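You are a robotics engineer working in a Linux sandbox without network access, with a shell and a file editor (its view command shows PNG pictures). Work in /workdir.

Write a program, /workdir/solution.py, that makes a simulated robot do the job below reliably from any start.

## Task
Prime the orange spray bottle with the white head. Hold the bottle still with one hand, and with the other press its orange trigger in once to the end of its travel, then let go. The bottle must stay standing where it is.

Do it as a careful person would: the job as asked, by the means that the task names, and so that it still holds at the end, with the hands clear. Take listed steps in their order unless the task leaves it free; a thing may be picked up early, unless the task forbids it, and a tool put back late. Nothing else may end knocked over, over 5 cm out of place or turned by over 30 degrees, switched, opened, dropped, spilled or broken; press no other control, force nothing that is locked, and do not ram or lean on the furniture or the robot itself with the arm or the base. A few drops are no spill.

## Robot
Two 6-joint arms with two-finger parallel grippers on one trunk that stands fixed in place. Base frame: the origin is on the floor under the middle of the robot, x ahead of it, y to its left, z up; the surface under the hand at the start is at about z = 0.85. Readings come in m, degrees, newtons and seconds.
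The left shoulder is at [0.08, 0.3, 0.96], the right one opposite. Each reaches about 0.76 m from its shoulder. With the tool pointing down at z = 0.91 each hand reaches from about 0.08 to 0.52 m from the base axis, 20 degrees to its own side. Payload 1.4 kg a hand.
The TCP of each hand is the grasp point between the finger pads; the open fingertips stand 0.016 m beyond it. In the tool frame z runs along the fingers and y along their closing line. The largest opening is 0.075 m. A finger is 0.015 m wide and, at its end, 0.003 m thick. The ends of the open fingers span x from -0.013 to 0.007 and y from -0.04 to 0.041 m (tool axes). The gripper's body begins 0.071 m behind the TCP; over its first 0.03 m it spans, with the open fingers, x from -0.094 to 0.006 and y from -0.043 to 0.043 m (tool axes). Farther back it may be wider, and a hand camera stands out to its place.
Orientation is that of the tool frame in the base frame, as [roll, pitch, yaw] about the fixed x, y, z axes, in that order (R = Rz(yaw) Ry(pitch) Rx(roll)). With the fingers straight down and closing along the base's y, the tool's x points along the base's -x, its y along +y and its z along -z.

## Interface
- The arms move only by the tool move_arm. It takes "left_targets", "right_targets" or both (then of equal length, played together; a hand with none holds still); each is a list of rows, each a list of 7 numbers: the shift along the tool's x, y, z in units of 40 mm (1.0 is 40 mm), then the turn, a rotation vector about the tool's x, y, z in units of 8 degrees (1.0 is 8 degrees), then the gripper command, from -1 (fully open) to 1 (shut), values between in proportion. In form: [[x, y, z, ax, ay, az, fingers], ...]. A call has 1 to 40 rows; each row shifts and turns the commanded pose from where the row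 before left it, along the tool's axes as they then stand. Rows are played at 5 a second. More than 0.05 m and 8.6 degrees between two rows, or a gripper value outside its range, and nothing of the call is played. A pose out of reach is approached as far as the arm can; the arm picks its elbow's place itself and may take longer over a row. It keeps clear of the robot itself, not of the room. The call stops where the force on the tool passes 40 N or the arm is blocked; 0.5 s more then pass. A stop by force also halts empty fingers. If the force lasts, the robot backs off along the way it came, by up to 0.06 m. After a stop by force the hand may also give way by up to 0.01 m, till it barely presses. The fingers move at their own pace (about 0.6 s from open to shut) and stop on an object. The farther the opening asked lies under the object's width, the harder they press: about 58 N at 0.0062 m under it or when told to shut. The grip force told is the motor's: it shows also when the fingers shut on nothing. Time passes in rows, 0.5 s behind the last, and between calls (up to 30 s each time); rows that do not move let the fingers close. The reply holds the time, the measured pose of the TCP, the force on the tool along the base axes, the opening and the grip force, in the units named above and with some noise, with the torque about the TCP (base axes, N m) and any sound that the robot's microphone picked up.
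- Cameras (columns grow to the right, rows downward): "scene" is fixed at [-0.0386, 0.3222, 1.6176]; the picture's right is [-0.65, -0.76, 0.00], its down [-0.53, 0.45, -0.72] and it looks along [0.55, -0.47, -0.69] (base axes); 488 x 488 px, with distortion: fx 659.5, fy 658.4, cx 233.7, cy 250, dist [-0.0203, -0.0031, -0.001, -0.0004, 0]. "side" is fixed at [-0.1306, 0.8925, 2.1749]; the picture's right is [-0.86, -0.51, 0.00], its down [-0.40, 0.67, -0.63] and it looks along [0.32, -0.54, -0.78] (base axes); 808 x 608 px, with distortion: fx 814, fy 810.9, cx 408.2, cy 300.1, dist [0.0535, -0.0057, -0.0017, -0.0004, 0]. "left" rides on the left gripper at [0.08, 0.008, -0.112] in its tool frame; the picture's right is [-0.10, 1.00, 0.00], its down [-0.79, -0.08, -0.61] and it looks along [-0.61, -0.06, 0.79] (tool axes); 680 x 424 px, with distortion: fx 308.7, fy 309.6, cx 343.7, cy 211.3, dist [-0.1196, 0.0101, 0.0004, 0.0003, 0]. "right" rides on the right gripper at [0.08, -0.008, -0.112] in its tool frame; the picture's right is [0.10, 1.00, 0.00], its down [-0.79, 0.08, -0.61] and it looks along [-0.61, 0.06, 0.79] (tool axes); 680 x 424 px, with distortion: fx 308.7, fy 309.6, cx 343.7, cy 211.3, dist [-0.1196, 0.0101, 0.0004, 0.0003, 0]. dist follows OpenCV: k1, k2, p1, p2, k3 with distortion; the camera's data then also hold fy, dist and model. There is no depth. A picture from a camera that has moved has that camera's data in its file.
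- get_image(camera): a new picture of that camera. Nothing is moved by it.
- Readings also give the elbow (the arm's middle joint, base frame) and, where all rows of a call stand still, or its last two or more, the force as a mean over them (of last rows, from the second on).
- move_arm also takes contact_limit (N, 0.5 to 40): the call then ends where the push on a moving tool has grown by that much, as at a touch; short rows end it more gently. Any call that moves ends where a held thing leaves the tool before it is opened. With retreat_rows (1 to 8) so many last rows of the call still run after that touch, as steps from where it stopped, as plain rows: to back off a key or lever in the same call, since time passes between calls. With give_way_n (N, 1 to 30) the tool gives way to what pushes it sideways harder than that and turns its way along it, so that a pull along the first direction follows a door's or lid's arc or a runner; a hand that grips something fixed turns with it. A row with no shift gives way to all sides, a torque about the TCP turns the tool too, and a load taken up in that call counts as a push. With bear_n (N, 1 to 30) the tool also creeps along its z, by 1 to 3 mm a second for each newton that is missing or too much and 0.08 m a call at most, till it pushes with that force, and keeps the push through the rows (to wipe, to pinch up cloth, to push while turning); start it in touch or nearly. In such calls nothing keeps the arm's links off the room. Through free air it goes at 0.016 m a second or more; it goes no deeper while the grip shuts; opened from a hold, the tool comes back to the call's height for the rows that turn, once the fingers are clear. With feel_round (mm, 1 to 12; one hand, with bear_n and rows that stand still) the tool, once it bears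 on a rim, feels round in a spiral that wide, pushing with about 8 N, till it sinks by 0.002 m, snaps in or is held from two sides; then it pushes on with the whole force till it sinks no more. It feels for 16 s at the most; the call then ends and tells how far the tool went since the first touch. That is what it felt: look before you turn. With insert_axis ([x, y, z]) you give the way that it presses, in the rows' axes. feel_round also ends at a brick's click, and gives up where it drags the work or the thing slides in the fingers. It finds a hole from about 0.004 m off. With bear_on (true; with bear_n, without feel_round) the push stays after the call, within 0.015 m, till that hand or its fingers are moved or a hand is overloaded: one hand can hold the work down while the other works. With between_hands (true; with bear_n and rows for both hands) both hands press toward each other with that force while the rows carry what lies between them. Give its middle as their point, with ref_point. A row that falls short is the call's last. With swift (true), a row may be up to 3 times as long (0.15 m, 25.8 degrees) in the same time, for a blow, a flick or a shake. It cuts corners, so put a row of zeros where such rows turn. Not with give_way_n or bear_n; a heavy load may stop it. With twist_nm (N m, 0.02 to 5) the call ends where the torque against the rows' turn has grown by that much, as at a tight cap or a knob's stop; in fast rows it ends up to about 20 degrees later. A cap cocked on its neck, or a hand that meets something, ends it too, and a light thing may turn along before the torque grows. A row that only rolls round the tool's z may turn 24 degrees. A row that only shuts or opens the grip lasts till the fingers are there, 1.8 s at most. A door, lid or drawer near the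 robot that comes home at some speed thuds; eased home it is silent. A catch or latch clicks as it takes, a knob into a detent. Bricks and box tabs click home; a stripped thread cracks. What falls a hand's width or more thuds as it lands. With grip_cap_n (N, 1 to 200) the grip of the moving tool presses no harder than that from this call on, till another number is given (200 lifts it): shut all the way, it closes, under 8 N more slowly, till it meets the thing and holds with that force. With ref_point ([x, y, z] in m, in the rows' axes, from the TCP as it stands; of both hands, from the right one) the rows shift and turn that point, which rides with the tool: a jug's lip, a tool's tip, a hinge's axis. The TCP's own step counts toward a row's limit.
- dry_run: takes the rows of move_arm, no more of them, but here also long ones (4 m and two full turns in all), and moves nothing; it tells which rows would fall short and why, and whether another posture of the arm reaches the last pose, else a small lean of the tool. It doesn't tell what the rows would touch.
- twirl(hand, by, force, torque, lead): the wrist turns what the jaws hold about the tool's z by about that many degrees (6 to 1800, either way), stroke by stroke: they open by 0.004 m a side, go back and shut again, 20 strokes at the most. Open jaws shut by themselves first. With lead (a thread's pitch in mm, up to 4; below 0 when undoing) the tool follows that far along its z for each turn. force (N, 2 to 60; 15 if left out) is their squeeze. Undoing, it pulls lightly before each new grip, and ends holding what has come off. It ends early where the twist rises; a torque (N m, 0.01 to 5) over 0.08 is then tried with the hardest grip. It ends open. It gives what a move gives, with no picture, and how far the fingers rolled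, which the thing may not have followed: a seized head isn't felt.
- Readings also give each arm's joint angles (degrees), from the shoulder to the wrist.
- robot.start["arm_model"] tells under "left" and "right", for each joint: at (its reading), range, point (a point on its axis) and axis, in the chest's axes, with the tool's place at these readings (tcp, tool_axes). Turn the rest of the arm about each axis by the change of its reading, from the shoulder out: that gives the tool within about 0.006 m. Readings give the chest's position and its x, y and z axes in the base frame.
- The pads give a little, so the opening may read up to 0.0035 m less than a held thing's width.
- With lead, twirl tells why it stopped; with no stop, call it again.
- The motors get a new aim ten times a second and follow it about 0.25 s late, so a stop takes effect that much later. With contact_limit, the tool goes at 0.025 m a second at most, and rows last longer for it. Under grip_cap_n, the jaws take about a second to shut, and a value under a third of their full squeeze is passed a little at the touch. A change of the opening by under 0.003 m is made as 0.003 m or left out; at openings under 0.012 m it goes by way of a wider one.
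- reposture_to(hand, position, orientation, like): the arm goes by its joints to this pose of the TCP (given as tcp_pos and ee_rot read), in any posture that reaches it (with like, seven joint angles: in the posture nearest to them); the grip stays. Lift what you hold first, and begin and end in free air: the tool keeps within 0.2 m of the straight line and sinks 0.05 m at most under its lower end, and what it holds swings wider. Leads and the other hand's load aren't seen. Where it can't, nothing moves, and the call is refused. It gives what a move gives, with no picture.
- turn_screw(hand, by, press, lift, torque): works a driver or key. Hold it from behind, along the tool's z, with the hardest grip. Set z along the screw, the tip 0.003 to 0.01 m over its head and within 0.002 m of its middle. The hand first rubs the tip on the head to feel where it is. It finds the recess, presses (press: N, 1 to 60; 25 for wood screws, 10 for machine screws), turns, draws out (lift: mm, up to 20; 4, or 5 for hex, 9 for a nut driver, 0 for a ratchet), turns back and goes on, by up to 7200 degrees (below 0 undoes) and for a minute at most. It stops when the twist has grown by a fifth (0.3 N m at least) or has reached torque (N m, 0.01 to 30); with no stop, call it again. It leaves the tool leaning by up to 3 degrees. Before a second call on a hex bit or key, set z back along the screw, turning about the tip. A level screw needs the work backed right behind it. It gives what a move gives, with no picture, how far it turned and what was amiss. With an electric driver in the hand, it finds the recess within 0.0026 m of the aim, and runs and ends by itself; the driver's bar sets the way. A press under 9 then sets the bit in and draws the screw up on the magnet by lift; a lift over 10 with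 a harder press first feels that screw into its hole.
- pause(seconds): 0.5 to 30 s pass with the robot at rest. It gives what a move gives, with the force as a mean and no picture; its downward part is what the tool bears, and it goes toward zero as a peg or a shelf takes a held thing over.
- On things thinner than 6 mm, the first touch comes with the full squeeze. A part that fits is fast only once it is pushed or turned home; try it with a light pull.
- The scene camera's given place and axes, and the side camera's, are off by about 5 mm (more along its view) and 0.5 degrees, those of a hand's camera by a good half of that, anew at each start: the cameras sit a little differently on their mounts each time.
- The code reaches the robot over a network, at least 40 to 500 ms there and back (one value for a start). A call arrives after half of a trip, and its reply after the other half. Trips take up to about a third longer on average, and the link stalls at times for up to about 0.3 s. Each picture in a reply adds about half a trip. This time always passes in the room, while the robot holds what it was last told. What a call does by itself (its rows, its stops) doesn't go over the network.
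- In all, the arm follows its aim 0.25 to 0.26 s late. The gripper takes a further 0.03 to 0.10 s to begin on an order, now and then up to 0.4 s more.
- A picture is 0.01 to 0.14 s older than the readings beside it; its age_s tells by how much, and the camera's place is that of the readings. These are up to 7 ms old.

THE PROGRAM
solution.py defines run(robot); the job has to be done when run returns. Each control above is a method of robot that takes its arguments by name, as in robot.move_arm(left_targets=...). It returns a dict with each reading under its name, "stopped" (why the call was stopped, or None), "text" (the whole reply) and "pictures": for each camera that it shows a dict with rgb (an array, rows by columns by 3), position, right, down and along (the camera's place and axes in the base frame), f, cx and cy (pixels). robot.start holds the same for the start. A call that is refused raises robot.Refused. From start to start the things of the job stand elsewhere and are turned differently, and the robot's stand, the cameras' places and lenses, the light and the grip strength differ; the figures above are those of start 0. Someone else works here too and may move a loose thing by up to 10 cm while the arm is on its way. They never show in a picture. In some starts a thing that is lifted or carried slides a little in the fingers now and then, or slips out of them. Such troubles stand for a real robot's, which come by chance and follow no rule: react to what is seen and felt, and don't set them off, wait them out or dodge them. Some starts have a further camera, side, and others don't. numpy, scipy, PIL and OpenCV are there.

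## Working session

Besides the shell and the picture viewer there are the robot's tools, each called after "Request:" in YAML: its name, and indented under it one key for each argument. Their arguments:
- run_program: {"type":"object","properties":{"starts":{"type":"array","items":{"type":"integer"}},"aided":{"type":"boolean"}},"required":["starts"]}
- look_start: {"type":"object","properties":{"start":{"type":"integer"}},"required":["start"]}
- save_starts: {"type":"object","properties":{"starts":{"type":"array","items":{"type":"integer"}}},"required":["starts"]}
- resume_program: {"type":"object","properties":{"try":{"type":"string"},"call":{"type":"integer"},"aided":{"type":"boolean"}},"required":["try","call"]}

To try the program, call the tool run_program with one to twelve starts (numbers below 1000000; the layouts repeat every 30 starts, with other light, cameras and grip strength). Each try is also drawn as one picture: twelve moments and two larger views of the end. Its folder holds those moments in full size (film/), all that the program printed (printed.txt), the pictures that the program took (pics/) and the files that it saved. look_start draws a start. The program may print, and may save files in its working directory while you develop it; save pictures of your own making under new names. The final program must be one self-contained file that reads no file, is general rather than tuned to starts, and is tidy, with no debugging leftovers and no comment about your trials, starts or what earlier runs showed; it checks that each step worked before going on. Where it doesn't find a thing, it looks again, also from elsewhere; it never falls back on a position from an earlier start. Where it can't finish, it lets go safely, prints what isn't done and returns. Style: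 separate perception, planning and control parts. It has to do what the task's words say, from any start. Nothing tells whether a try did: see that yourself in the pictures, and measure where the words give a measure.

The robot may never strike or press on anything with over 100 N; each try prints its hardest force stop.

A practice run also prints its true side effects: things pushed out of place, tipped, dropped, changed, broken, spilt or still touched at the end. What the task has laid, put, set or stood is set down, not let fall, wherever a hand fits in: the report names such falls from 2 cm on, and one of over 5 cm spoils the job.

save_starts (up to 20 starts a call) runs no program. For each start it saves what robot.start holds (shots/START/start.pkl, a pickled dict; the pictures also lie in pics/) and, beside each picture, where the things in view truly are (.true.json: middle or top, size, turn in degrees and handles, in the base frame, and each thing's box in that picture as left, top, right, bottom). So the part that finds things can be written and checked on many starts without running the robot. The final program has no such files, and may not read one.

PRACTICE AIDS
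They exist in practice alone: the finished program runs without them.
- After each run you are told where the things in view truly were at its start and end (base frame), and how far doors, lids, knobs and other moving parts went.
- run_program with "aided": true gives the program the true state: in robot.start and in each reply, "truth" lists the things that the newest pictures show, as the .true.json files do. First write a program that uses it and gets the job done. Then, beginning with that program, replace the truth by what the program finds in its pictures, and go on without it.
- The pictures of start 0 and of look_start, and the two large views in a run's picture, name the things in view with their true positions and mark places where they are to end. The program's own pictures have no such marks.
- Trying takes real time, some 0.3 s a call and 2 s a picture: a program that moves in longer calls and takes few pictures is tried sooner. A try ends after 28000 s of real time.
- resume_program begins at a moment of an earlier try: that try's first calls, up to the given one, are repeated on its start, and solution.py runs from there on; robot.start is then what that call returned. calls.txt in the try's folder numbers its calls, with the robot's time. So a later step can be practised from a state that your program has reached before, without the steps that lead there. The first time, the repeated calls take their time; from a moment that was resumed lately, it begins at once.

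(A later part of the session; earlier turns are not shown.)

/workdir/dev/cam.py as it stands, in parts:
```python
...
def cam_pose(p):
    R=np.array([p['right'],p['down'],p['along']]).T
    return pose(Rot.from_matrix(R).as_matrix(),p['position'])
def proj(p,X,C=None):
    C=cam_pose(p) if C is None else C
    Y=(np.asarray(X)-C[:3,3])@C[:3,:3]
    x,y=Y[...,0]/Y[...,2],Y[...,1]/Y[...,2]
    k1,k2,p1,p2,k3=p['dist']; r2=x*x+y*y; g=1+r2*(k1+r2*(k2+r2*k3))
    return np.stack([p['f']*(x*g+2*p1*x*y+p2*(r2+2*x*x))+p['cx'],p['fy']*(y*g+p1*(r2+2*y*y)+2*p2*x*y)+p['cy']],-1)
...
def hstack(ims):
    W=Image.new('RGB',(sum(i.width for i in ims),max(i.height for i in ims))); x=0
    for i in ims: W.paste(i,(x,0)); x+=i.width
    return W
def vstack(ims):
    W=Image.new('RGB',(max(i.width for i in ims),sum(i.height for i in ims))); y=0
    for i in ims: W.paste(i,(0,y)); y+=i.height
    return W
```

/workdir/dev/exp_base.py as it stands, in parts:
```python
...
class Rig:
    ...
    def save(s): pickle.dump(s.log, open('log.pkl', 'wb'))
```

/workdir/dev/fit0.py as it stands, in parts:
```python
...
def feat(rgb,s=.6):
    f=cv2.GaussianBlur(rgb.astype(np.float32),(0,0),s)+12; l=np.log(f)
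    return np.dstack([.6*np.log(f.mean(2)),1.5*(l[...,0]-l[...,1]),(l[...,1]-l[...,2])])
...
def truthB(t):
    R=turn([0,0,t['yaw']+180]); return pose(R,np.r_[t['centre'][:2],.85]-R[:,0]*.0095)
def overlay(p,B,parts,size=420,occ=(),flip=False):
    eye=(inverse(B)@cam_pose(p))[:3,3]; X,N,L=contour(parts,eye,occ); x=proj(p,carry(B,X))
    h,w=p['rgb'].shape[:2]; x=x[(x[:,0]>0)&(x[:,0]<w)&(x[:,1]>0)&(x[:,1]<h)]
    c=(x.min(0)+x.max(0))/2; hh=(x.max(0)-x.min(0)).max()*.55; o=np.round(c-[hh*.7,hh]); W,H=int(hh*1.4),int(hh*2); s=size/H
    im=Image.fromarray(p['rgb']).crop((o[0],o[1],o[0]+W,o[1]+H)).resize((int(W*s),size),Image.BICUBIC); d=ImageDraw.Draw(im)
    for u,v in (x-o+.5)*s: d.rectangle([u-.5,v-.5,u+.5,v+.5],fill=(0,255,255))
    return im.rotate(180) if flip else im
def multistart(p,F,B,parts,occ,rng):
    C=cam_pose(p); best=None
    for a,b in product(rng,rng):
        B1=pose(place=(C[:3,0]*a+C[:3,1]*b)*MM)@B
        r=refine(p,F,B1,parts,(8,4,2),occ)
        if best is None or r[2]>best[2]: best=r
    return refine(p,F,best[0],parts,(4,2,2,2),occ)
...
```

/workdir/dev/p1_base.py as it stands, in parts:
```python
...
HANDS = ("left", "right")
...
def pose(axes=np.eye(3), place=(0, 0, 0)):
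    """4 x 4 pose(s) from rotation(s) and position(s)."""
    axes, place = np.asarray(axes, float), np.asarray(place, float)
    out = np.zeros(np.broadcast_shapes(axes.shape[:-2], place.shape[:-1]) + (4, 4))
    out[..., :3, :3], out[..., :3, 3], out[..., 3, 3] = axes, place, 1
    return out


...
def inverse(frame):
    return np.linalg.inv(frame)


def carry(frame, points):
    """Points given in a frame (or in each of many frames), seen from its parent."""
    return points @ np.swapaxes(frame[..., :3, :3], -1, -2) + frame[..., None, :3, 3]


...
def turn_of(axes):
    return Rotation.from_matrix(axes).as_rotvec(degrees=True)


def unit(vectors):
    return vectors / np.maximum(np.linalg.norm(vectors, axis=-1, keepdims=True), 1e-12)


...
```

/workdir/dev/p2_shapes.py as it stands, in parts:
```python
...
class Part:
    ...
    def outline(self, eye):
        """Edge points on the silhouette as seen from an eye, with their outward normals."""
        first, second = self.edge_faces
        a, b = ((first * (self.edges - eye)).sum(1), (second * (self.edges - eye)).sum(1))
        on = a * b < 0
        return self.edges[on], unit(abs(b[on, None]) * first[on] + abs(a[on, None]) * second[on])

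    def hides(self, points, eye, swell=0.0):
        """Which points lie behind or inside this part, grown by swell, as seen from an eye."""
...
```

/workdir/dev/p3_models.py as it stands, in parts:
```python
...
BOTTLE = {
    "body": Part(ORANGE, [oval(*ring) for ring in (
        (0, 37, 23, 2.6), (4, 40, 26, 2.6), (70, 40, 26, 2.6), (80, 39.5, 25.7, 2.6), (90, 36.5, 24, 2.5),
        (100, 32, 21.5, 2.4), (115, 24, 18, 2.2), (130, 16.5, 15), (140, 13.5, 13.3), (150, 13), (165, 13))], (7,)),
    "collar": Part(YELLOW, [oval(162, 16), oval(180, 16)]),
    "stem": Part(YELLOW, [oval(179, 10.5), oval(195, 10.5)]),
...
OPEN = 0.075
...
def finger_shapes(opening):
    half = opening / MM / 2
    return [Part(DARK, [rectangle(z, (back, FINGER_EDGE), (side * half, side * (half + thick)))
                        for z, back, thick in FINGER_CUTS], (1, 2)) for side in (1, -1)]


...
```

View /workdir/runs/006_start0/film.png

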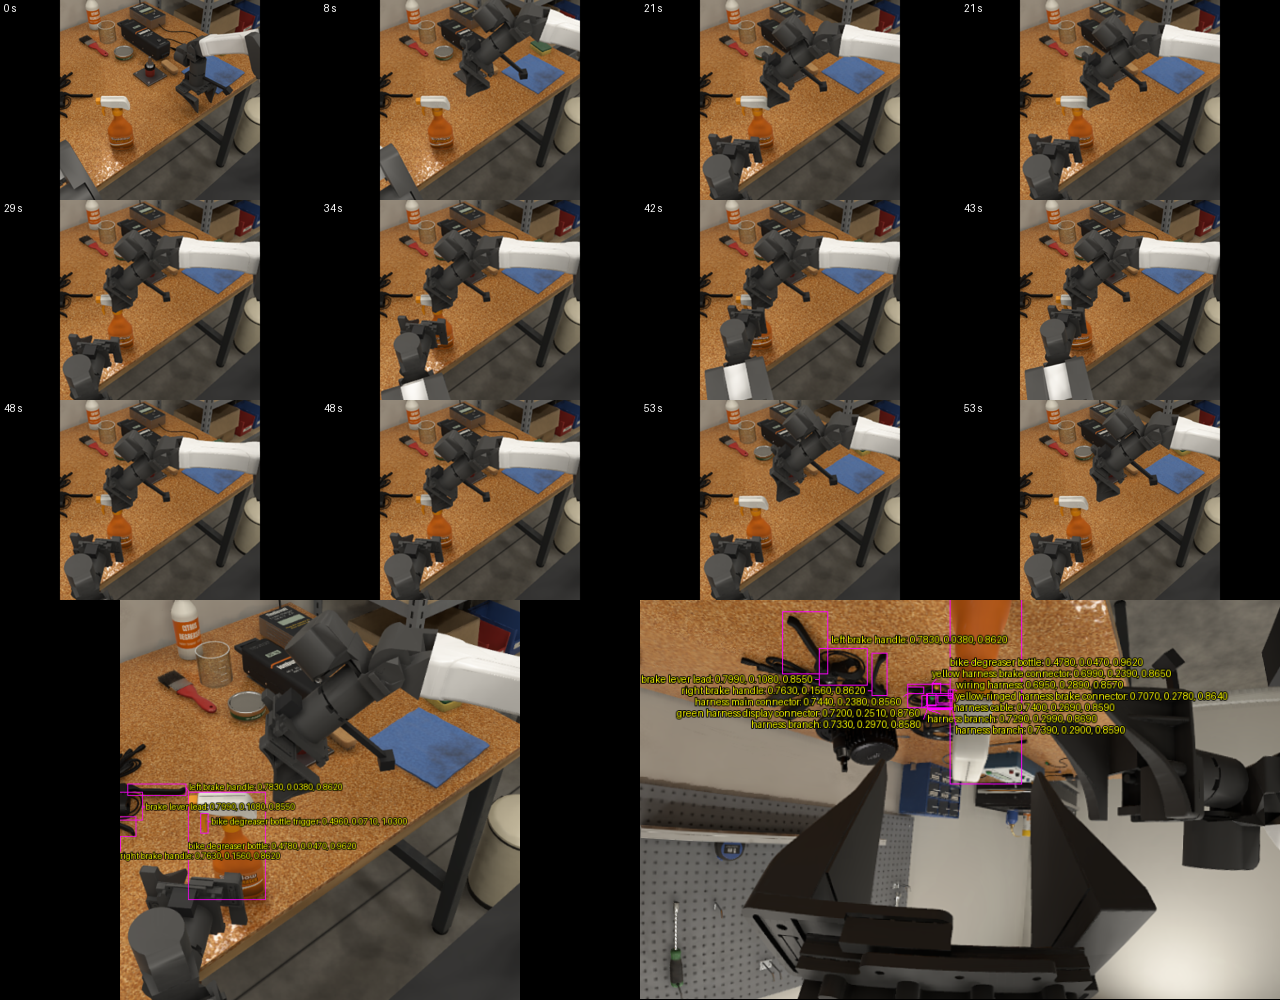

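```bash
cd /workdir; cat runs/006_start0/printed.txt | cut -c1-260; cat shots/0/pics/000_scene.true.json | head -c 2500; echo; python -c "
import pickle
s=pickle.load(open('shots/0/start.pkl','rb'))
print(s.keys()); print({k:(v if k!='rgb' else v.shape) for k,v in s['pictures']['left'].items()})
print(s['arm_model']['left'])
"
```

```text
go left err [0.5 0.6 6.7] [-0.  -1.   0.2] None F [0.8, 1.4, -1.1] open 0.0751 0.0 t 2.4 []
go right err [0.2 0.  5.4] [ 0.  -0.9 -0. ] None F [-0.3, 0.8, -2.2] open 0.0751 0.1 t 4.8 []
go right err [-1.6  1.2  5.4] [ 0.7 -1.   0.4] None F [1.8, 1.0, -0.2] open 0.0751 0.2 t 7.7 []
    h [{'centre': [0.475, 0.043, 0.962], 'yaw': -127.0, 'tilt': 0}, {'centre': [0.493, 0.067, 1.03], 'now': -0.0}]
lin right err [ 1.7  2.8 -3.3] [ 0.   0.  -0.3] None F [-0.5, 0.1, 0.5] open 0.0751 0.1 t 10.2 []
settle right err [ 0.4  0.2 -2.8] [-0.2  0.3 -0. ] None F [1.4, -1.0, 1.4] open 0.0751 0.0 t 11.3 []
settle right err [-0.1 -0.4 -0.5] [-0.2  0.3 -0. ] None F [0.4, -0.4, 2.3] open 0.0751 0.1 t 12.3 []
    h [{'centre': [0.475, 0.043, 0.962], 'yaw': -127.0, 'tilt': 0}, {'centre': [0.493, 0.067, 1.03], 'now': -0.0}]
go left err [-3.4 -2.2  3. ] [ 0.  -0.5 -0.5] None F [2.8, -1.0, -1.8] open 0.0751 0.1 t 20.7 []
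    a [{'centre': [0.475, 0.043, 0.962], 'yaw': -127.0, 'tilt': 0}, {'centre': [0.493, 0.067, 1.03], 'now': -0.0}]
lin right err [3.2 2.7 0.4] [ 0.2 -0.2 -0.1] None F [-4.1, -3.3, -3.4] open 0.0751 0.1 t 23.1 []
settle right err [-0.7 -0.4 -1.8] [-0.1  0.2 -0.1] None F [-1.6, -2.6, -0.9] open 0.0751 0.1 t 24.1 []
settle right err [-0.7 -0.5 -1.7] [-0.1  0.2 -0.1] None F [-0.4, -0.9, -0.1] open 0.0751 0.1 t 25.1 []
    h [{'centre': [0.475, 0.043, 0.962], 'yaw': -127.0, 'tilt': 0}, {'centre': [0.493, 0.067, 1.03], 'now': -0.0}]
 right err [ 0.4 -2.4 -1.2] [-0.2  0.1 -0.1] None F [0.2, 0.5, 1.3] open 0.0326 28.1 t 29.0 []
    h [{'centre': [0.478, 0.041, 0.963], 'yaw': -127.0, 'tilt': 2}, {'centre': [0.498, 0.065, 1.031], 'now': -0.0}]
deeper every row is in reach
up every row is in reach
rear every row is in reach
front every row is in reach
lin left err [ 1.7 -2.8  2.5] [ 0.1 -0.4  0.1] None F [-2.4, 2.4, 0.7] open 0.0751 0.0 t 32.1 []
settle left err [ 0.8  0.1 -1.1] [0.1 0.1 0.3] None F [-3.3, 1.1, -0.2] open 0.0751 0.0 t 33.3 []
settle left err [ 0.2  0.  -1.2] [0.2 0.1 0. ] None F [-3.0, 2.4, 0.2] open 0.0751 0.0 t 34.4 []
    b [{'centre': [0.478, 0.041, 0.963], 'yaw': -127.0, 'tilt': 1}, {'centre': [0.498, 0.065, 1.031], 'now': -0.0}]
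lin left err [ 1.6 -1.3 -2.8] [0.6 0.5 0.3] None F [-3.1, 1.6, 1.6] open 0.0751 0.0 t 36.3 []
settle left err [0.3 1.1 0.1] [ 0.  -0.1 -0.1] None F [-5.3, 2.7, 0.6] open 0.0751 0.1 t 37.3 []
settle left err [-0.1  0.1  0. ] [ 0.  -0.1 -0.3] None F [-2.1, 1.3, 0.1] open 0.0751 0.0 t 38.3 []
    c [{'centre': [0.478, 0.041, 0.963], 'yaw': -127.0, 'tilt': 1}, {'centre': [0.498, 0.065, 1.031], 'now': -0.0}]
 left err [0.8 1.2 1.7] [ 0.2 -0.8  0.2] None F [-1.9, 1.2, -0.3] open 0.05 27.8 t 42.1 ['heard: click']
 right err [ 0.4 -2.9 -1.5] [-0.2  0.2 -0.2] None F [0.1, -1.1, 0.5] open 0.0326 28.2 t 42.1 ['heard: click']
    f [{'centre': [0.479, 0.043, 0.963], 'yaw': -126.0, 'tilt': 2}, {'centre': [0.492, 0.059, 1.032], 'now': 20.0}]
 left err [-2.3 -2.4  1.3] [-0.1 -0.4 -1. ] None F [-2.3, 0.8, 0.9] open 0.0751 0.0 t 44.4 []
    open [{'centre': [0.479, 0.043, 0.963], 'yaw': -126.0, 'tilt': 2}, {'centre': [0.497, 0.066, 1.032], 'now': -0.0}]
lin left err [-2.7  0.   0.9] [ 0.  -0.  -0.2] None F [3.1, -2.1, -0.7] open 0.0751 0.1 t 47.8 []
lin right err [-3.2 -1.7  2.7] [ 0.1 -0.   0.4] None F [3.0, 3.2, 1.8] open 0.0751 0.0 t 53.2 []
    end [{'centre': [0.478, 0.047, 0.962], 'yaw': -126.0, 'tilt': 0}, {'centre': [0.496, 0.071, 1.03], 'now': -0.0}]
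{"time_s": 0.0, "things": [{"name": "bike degreaser bottle", "centre": [0.475, 0.043, 0.962], "size": [0.099, 0.052, 0.225], "yaw": -127.0, "tilt": 0, "foot_top_z": [0.85, 1.075], "box": [87, 234, 181, 365]}, {"name": "bike degreaser bottle trigger", "centre": [0.493, 0.067, 1.03], "handles": [[0.498, 0.073, 1.025]], "moves": "turns", "axis": [-0.8, 0.6, 0.0], "pivot": [0.491, 0.064, 1.053], "now": -0.0, "shut_open": [0.0, 20.0], "box": [101, 259, 111, 283]}, {"name": "microfibre cloth", "centre": [0.53, -0.512, 0.853], "corners": [[0.639, -0.607, 0.855], [0.626, -0.402, 0.856], [0.42, -0.417, 0.854], [0.435, -0.619, 0.853]], "top_z": 0.857, "own_corners": [[0.42, -0.417, 0.854], [0.435, -0.619, 0.853], [0.639, -0.607, 0.855], [0.626, -0.402, 0.856]], "lies_open": 1.0, "box": [295, 136, 451, 230]}, {"name": "nail brush", "centre": [0.67, -0.37, 0.867], "size": [0.095, 0.036, 0.034], "yaw": -5.0, "tilt": 0, "foot_top_z": [0.85, 0.884], "box": [247, 145, 289, 185]}, {"name": "wiring harness", "centre": [0.695, 0.289, 0.857], "size": [0.014, 0.013, 0.044], "yaw": 163.0, "tilt": 90, "foot_top_z": [0.85, 0.863]}, {"name": "lock ring", "centre": [0.7, -0.28, 0.9], "size": [0.047, 0.047, 0.011], "yaw": -90.0, "tilt": 0, "foot_top_z": [0.895, 0.906], "box": [206, 156, 233, 173]}, {"name": "yellow harness brake connector", "centre": [0.699, 0.239, 0.865], "size": [0.009, 0.009, 0.028], "yaw": -60.0, "tilt": 101, "foot_top_z": [0.858, 0.872]}, {"name": "yellow-ringed harness brake connector", "centre": [0.707, 0.278, 0.864], "size": [0.009, 0.008, 0.033], "yaw": -121.0, "tilt": 73, "foot_top_z": [0.854, 0.873]}, {"name": "blue-ringed harness throttle connector", "centre": [0.709, 0.253, 0.868], "size": [0.009, 0.008, 0.024], "yaw": -80.0, "tilt": 91, "foot_top_z": [0.863, 0.872]},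 {"name": "green harness display connector", "centre": [0.72, 0.251, 0.876], "size": [0.01, 0.01, 0.034], "yaw": -59.0, "tilt": 96, "foot_top_z": [0.869, 0.883]}, {"name": "harness branch", "centre": [0.729, 0.299, 0.869], "corners": [[0.741, 0.271, 0.877], [0.72, 0.322, 0.865], [0.703, 0.309, 0.859], [0.734, 0.26, 0.878]], "top_z": 0.878}, {"name": "harness branch", "centre": [0.732, 0.294, 0.865], "corners": [[0.748, 0.274, 0.866], [0.733, 0.328, 0.861], [0.7, 0.315, 0.859], [0.711, 0.246, 0.868]], "top_z": 0.87}, {"name": "harness branch", "centre": [0.733, 0.297, 0.858], "corners": [[0.753, 0.278, 0.854], [0.722, 0.323, 0.861], [0.7, 0.315, 0.855], [0.728, 0.268, 0.857]], "top_z": 0.863
dict_keys(['stopped', 'text', 't', 'left_tcp_pos', 'left_ee_rot', 'left_contact_force', 'left_torque', 'left_opening', 'left_finger_force', 'left_joint angles', 'left_elbow', 'right_tcp_pos', 'right_ee_rot', 'right_contact_force', 'right_torque', 'right_opening', 'right_finger_force', 'right_joint angles', 'right_elbow', 'chest position', 'chest axes', 'pictures', 'arm_model'])
{'position': array([0.3168, 0.3083, 0.997 ]), 'right': array([0.1059, 0.9944, 0.0024]), 'down': array([ 0.7849, -0.085 ,  0.6137]), 'along': array([ 0.6105, -0.0631, -0.7895]), 'f': 308.7, 'cx': 343.7, 'cy': 211.3, 'fy': 309.6, 'dist': array([-0.1196,  0.0101,  0.0004,  0.0003,  0.    ]), 'model': 'radial', 'age_s': 0.046, 'rgb': (424, 680, 3)}
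{'at': [0.14, 26.66, 0.0, 93.28, 59.94, 89.98, -0.31], 'range': [[-148.0, 173.0], [-88.0, 118.0], [0.0, 0.0], [2.0, 175.0], [-88.0, 88.0], [2.0, 178.0], [-118.0, 118.0]], 'point': [[0.06, 0.3, -0.0409], [0.08, 0.2999, 0.0], [0.08, 0.2999, 0.0], [0.1985, 0.2996, 0.2359], [0.4407, 0.299, 0.1656], [0.4804, 0.299, 0.0917], [0.4409, 0.2991, 0.0563]], 'axis': [[0.0, 0.0, -1.0], [0.0024, 1.0, 0.0], [0.0, 0.0, 0.0], [0.0024, 1.0, 0.0], [0.0024, 1.0, 0.0], [1.0, -0.0024, 0.002], [-0.002, 0.0004, 1.0]], 'slides': [False, False, False, False, False, False, False], 'tcp': [0.3972, 0.2993, -0.0748], 'tool_axes': [[-1.0, 0.0078, -0.002], [0.0078, 1.0, -0.0004], [0.002, -0.0004, -1.0]]}
```

```bash
cd /workdir/dev; cat > chk_mount.py <<'E'
import pickle
for f in('p1_base.py','p2_shapes.py','p3_models.py'): exec(open(f).read())
from cam import cam_pose, proj, hstack, vstack
from PIL import Image, ImageDraw
ims=[]
for i in range(40):
    s=pickle.load(open(f'../shots/{i}/start.pkl','rb'))
    o=''
    for h in HANDS:
        T=pose(Rotation.from_euler('xyz',s[h+'_ee_rot'],degrees=True).as_matrix(),s[h+'_tcp_pos']); p=s['pictures'][h]
        M=inverse(T)@cam_pose(p); o+=' %s %s f%.0f k%.2f %s'%((M[:3,3]*1e3).round(1),turn_of(M[:3,:3]).round(1),p['f'],p['dist'][0],p['rgb'].shape[:2])
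        if i in(0,1,2,3) :
            k=3; x0,y0=int(p['cx']-130),int(p['cy']-60)
            im=Image.fromarray((255*(p['rgb']/255)**.6).astype(np.uint8)).crop((x0,y0,x0+280,y0+130)).resize((280*k,130*k),Image.BICUBIC); d=ImageDraw.Draw(im)
            for q in finger_shapes(OPEN):
                X,N=q.outline(M[:3,3])
                for u,v in (proj(p,carry(T,X))-[x0,y0]+.5)*k: d.ellipse([u-1.5,v-1.5,u+1.5,v+1.5],fill=(0,255,255))
            ims.append(im)
    if i%4==0: print(i,o)
vstack([hstack(ims[i:i+2]) for i in range(0,8,2)]).save('m1.png')
E
python chk_mount.py
```

```text
0  [  80.4    8.5 -111.9] [-28.5 -31.3  91.9] f309 k-0.12 (424, 680) [  79.5   -6.3 -111.7] [-30.7 -27.7  81.2] f309 k-0.12 (424, 680)
4  [  79.8    8.  -111.5] [-28.4 -31.4  91.9] f309 k-0.12 (424, 680) [  79.4   -8.8 -111.5] [-30.5 -27.7  81.2] f309 k-0.12 (424, 680)
8  [  80.3    7.9 -112. ] [-28.3 -31.5  91.8] f309 k-0.12 (424, 680) [  80.    -6.6 -111.9] [-30.5 -27.8  81.1] f309 k-0.12 (424, 680)
12  [  80.6    7.5 -112.1] [-28.5 -31.3  91.7] f309 k-0.12 (424, 680) [  81.1   -6.5 -111.8] [-30.5 -27.8  81.1] f309 k-0.12 (424, 680)
16  [  79.6    8.  -111.7] [-28.3 -31.3  91.8] f309 k-0.12 (424, 680) [  79.    -8.1 -111.4] [-30.5 -27.6  81.1] f309 k-0.12 (424, 680)
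20  [  80.     7.6 -111.6] [-28.4 -31.5  91.8] f309 k-0.12 (424, 680) [  81.2   -8.6 -111.7] [-30.6 -27.8  81.1] f309 k-0.12 (424, 680)
24  [  79.6    7.5 -111.9] [-28.4 -31.4  91.7] f309 k-0.12 (424, 680) [  80.3   -9.1 -111.5] [-30.6 -27.7  81.1] f309 k-0.12 (424, 680)
28  [  80.3    8.2 -111.9] [-28.5 -31.3  91.8] f309 k-0.12 (424, 680) [  79.1   -6.6 -111.7] [-30.5 -27.6  81.2] f309 k-0.12 (424, 680)
32  [  79.6    7.9 -112.3] [-28.6 -31.4  91.7] f309 k-0.12 (424, 680) [  79.8   -9.8 -111.5] [-30.6 -27.6  81.1] f309 k-0.12 (424, 680)
36  [  80.5    7.6 -111.8] [-28.5 -31.4  91.8] f309 k-0.12 (424, 680) [  81.    -8.3 -111.5] [-30.6 -27.8  81.1] f309 k-0.12 (424, 680)
```

View /workdir/dev/m1.png

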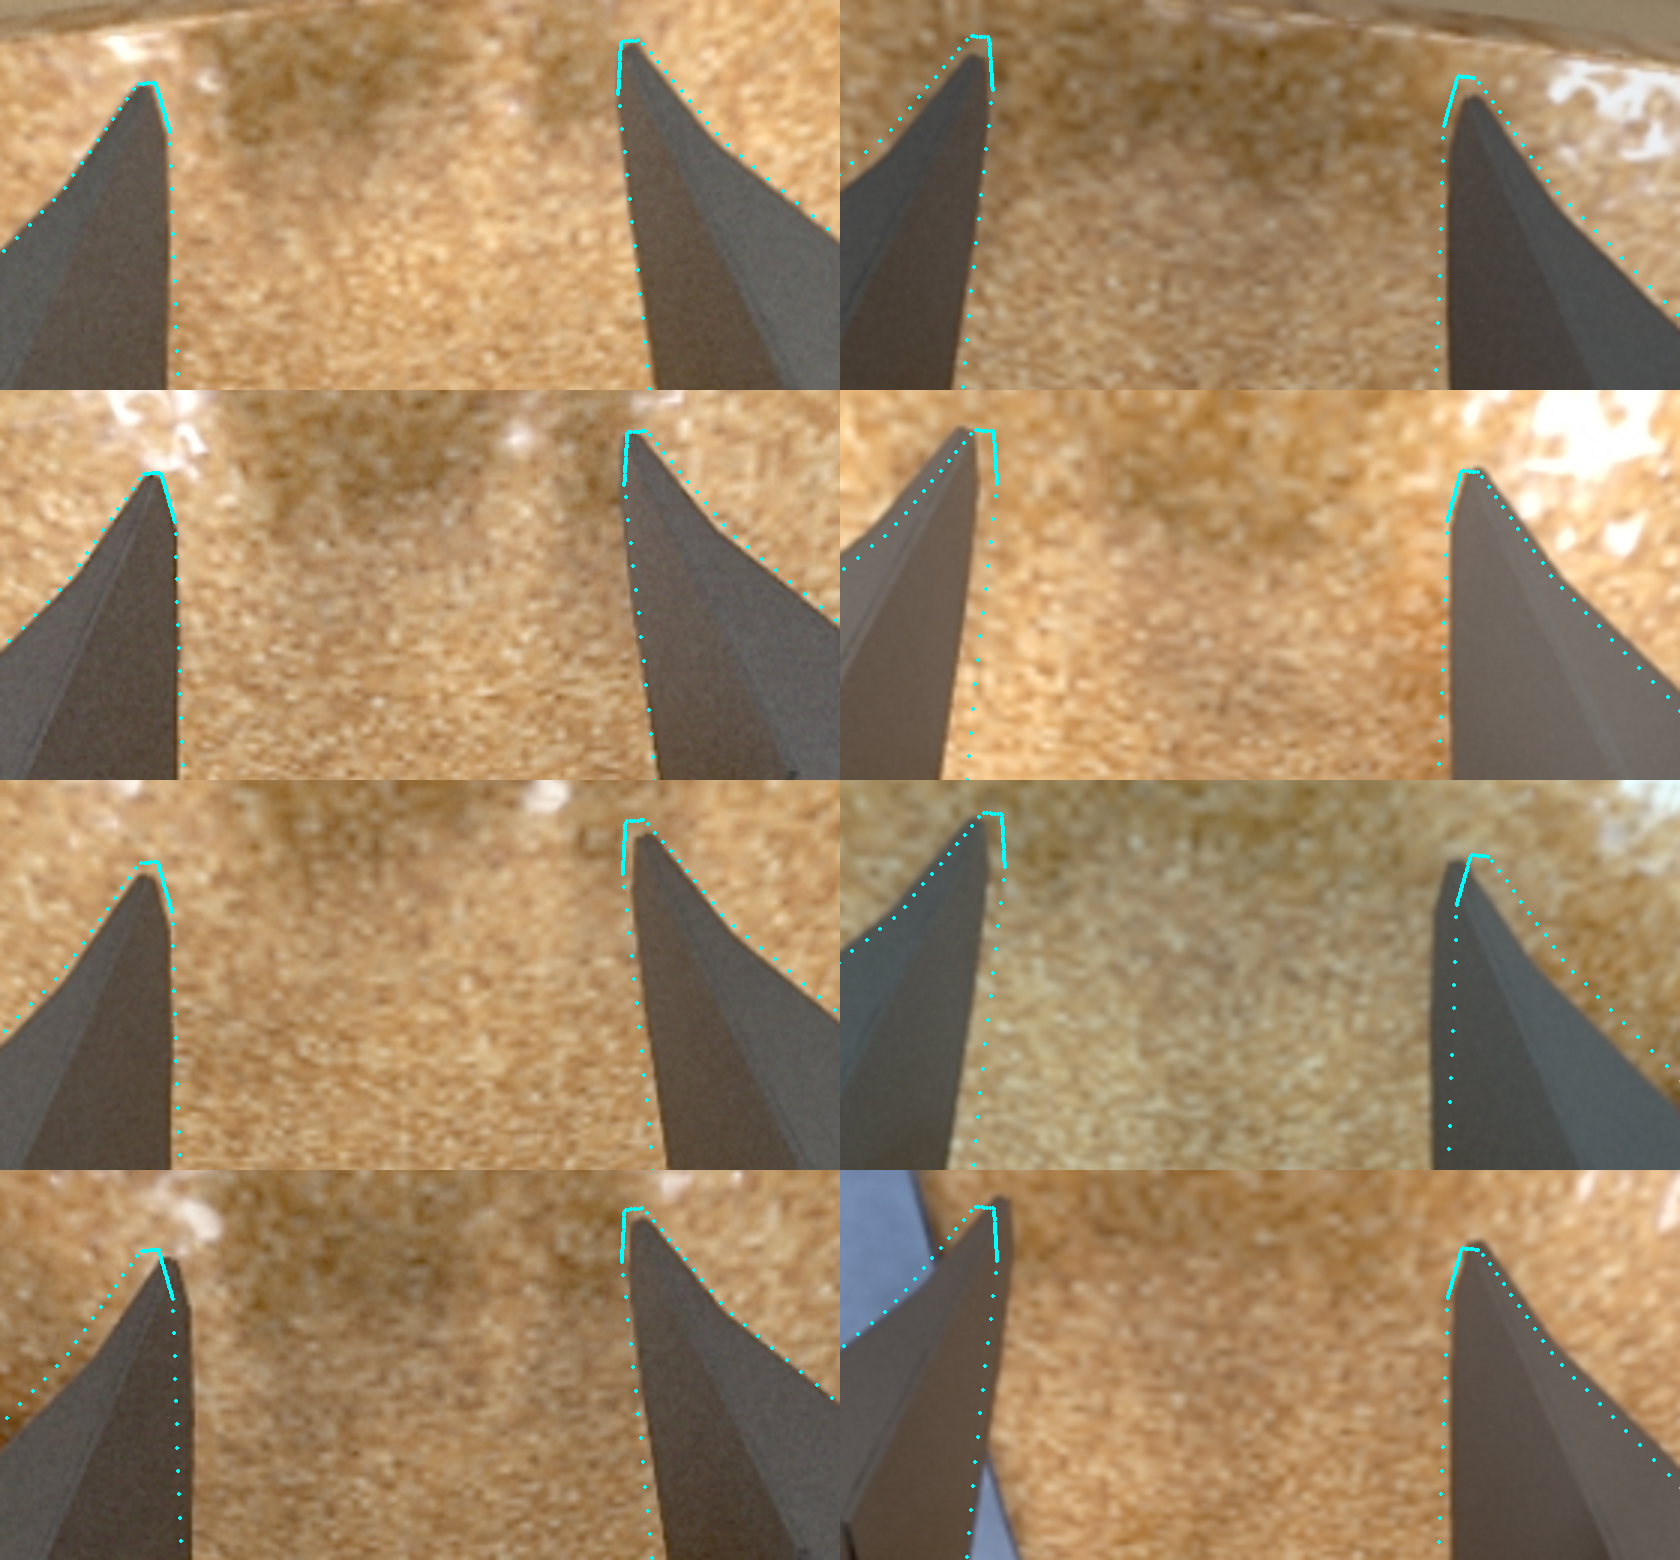

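```bash
cd /workdir/dev; cat > colstat.py <<'E'
import pickle, json
for f in('p1_base.py','p2_shapes.py','p3_models.py'): exec(open(f).read())
import fit0
from cam import cam_pose, proj, hstack, vstack
from PIL import Image, ImageDraw
def skin(p,B,k):
    eye=(inverse(B)@cam_pose(p))[:3,3]; q=BOTTLE[k]; f=(q.normals*unit(eye-q.skin)).sum(1)>.5; X=q.skin[f]
    for k2,o in BOTTLE.items():
        if k2!=k and len(X): X=X[~o.hides(X,eye,.002)]
    x=proj(p,carry(B,X)).round().astype(int); h,w=p['rgb'].shape[:2]; x=x[(x[:,0]>=0)&(x[:,0]<w)&(x[:,1]>=0)&(x[:,1]<h)]
    return p['rgb'][x[:,1],x[:,0]].astype(float)
def d(c):
    if len(c)<3: return ' '*17
    l=np.log(c+12); return '%3.0f %5.2f %5.2f |'%(np.median(c.mean(1)),np.median(l[:,0]-l[:,1]),np.median(l[:,1]-l[:,2]))
ims=[]; models=set()
for i in range(40):
    s=pickle.load(open(f'../shots/{i}/start.pkl','rb')); models|={p['model'] for p in s['pictures'].values()}
    t=[t for t in json.load(open(f'../shots/{i}/pics/000_scene.true.json'))['things'] if t['name'].endswith('bottle')][0]
    for c in ('scene',):
        p=s['pictures'][c]; B=fit0.truthB(t); B,v,q=fit0.multistart(p,fit0.feat(p['rgb']),B,BOTTLE,(),(-10,0,10))
        g=np.array([[x,y,.85] for x in np.arange(.4,.6,.01) for y in np.arange(-.2,.2,.01)]); x=proj(p,g).round().astype(int); x=x[(x>=0).all(1)&(x<488).all(1)]
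        if i%2==0: print(i,' '.join(d(skin(p,B,k)) for k in('body','collar','nozzle','head')),d(p['rgb'][x[:,1],x[:,0]].astype(float)))
        ims.append(fit0.overlay(p,B,BOTTLE,240))
print(models)
vstack([hstack(ims[i:i+10]) for i in range(0,40,10)]).save('m1.png')
for p,B,o,q in pickle.load(open('views0.pkl','rb'))[::3]: print('h',' '.join(d(skin(p,B,k)) for k in('body','collar','nozzle','head')))
E
python colstat.py
```

```text
0  72  0.67  1.11 |  86  0.49  1.55 | 104  0.42  1.00 | 150  0.04  0.08 |  93  0.38  0.57 |
2  98  0.65  1.12 | 101  0.48  1.57 | 105  0.46  1.26 | 197  0.03  0.05 | 109  0.38  0.59 |
4 124  0.61  1.07 | 132  0.45  1.52 | 172  0.25  0.95 | 230  0.00  0.10 | 126  0.09  0.15 |
6  81  0.66  1.01 |  93  0.51  1.56 | 103  0.47  1.27 | 164  0.05  0.10 |  85  0.07  0.09 |
8  98  0.65  1.08 | 108  0.48  1.41 | 170  0.32  0.79 | 201  0.03  0.05 | 126  0.33  0.49 |
10  77  0.66  1.16 |  76  0.52  1.59 | 126  0.41  1.08 | 138  0.05  0.10 |  80  0.32  0.48 |
12 103  0.65  1.12 | 119  0.48  1.47 | 145  0.32  0.77 | 209  0.05  0.11 | 140  0.28  0.44 |
14  90  0.70  1.21 | 101  0.55  1.67 | 165  0.34  0.71 | 174  0.10  0.11 | 118  0.38  0.57 |
16 185  0.04  0.06 | 104  0.49  1.74 | 156  0.35  1.07 | 191  0.04  0.08 | 145  0.07  0.09 |
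18  98  0.68  1.06 | 100  0.51  1.43 | 139  0.37  0.76 | 198  0.05  0.09 | 123  0.19  0.23 |
20 119  0.61  1.15 | 125  0.43  1.58 | 182  0.18  0.54 | 218  0.01  0.05 | 133  0.31  0.54 |
22  74  0.69  1.22 |  80  0.53  1.54 | 140  0.42  1.02 | 147  0.07  0.12 | 100  0.37  0.59 |
24  66  0.66  1.00 |  58  0.55  1.41 |  89  0.45  1.14 | 137  0.09  0.11 | 100  0.04  0.07 |
26  72  0.70  1.07 |  76  0.53  1.32 | 161  0.34  0.75 | 139  0.08  0.13 | 110  0.36  0.53 |
28  95  0.66  1.14 |  99  0.50  1.68 | 153  0.34  0.86 | 172  0.06  0.10 | 131  0.33  0.52 |
30 186  0.10  0.07 |  92  0.51  1.52 | 111  0.43  1.14 | 176  0.04  0.08 | 101  0.11  0.11 |
32  79  0.66  1.11 |  82  0.50  1.60 |  84  0.48  1.29 | 161  0.03  0.10 |  83  0.22  0.28 |
34 104  0.60  0.93 | 112  0.44  1.32 | 156  0.29  0.67 | 187  0.01  0.02 | 147  0.13  0.11 |
36  86  0.65  1.04 |  95  0.49  1.46 | 146  0.36  0.91 | 175  0.03  0.07 | 107  0.21  0.26 |
38  96  0.64  1.11 | 107  0.47  1.50 | 154  0.32  0.84 | 196  0.03  0.08 | 126  0.31  0.52 |
{'radial'}
h 104  0.62  0.87 | 125  0.47  1.27 | 130  0.43  0.92 | 202  0.03  0.07 |
h  93  0.61  0.69 |  88  0.47  0.96 | 116  0.40  0.75 | 163  0.04  0.08 |
h 114  0.63  0.85 | 117  0.51  1.12 | 136  0.47  0.99 | 212  0.04  0.08 |
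h  63  0.62  0.84 |  56  0.46  0.99 |                   110  0.01  0.03 |
h  63  0.64  0.79 |  58  0.47  0.91 |  93  0.28  0.33 | 114  0.05  0.06 |
h  72  0.60  0.69 |  82  0.38  0.51 |  87  0.35  0.44 | 231  0.02  0.05 |
h 111  0.59  0.67 | 133  0.44  0.93 | 123  0.43  0.82 | 210  0.03  0.07 |
h  62  0.59  0.66 |  65  0.42  0.77 |                   150 -0.01  0.01 |
```

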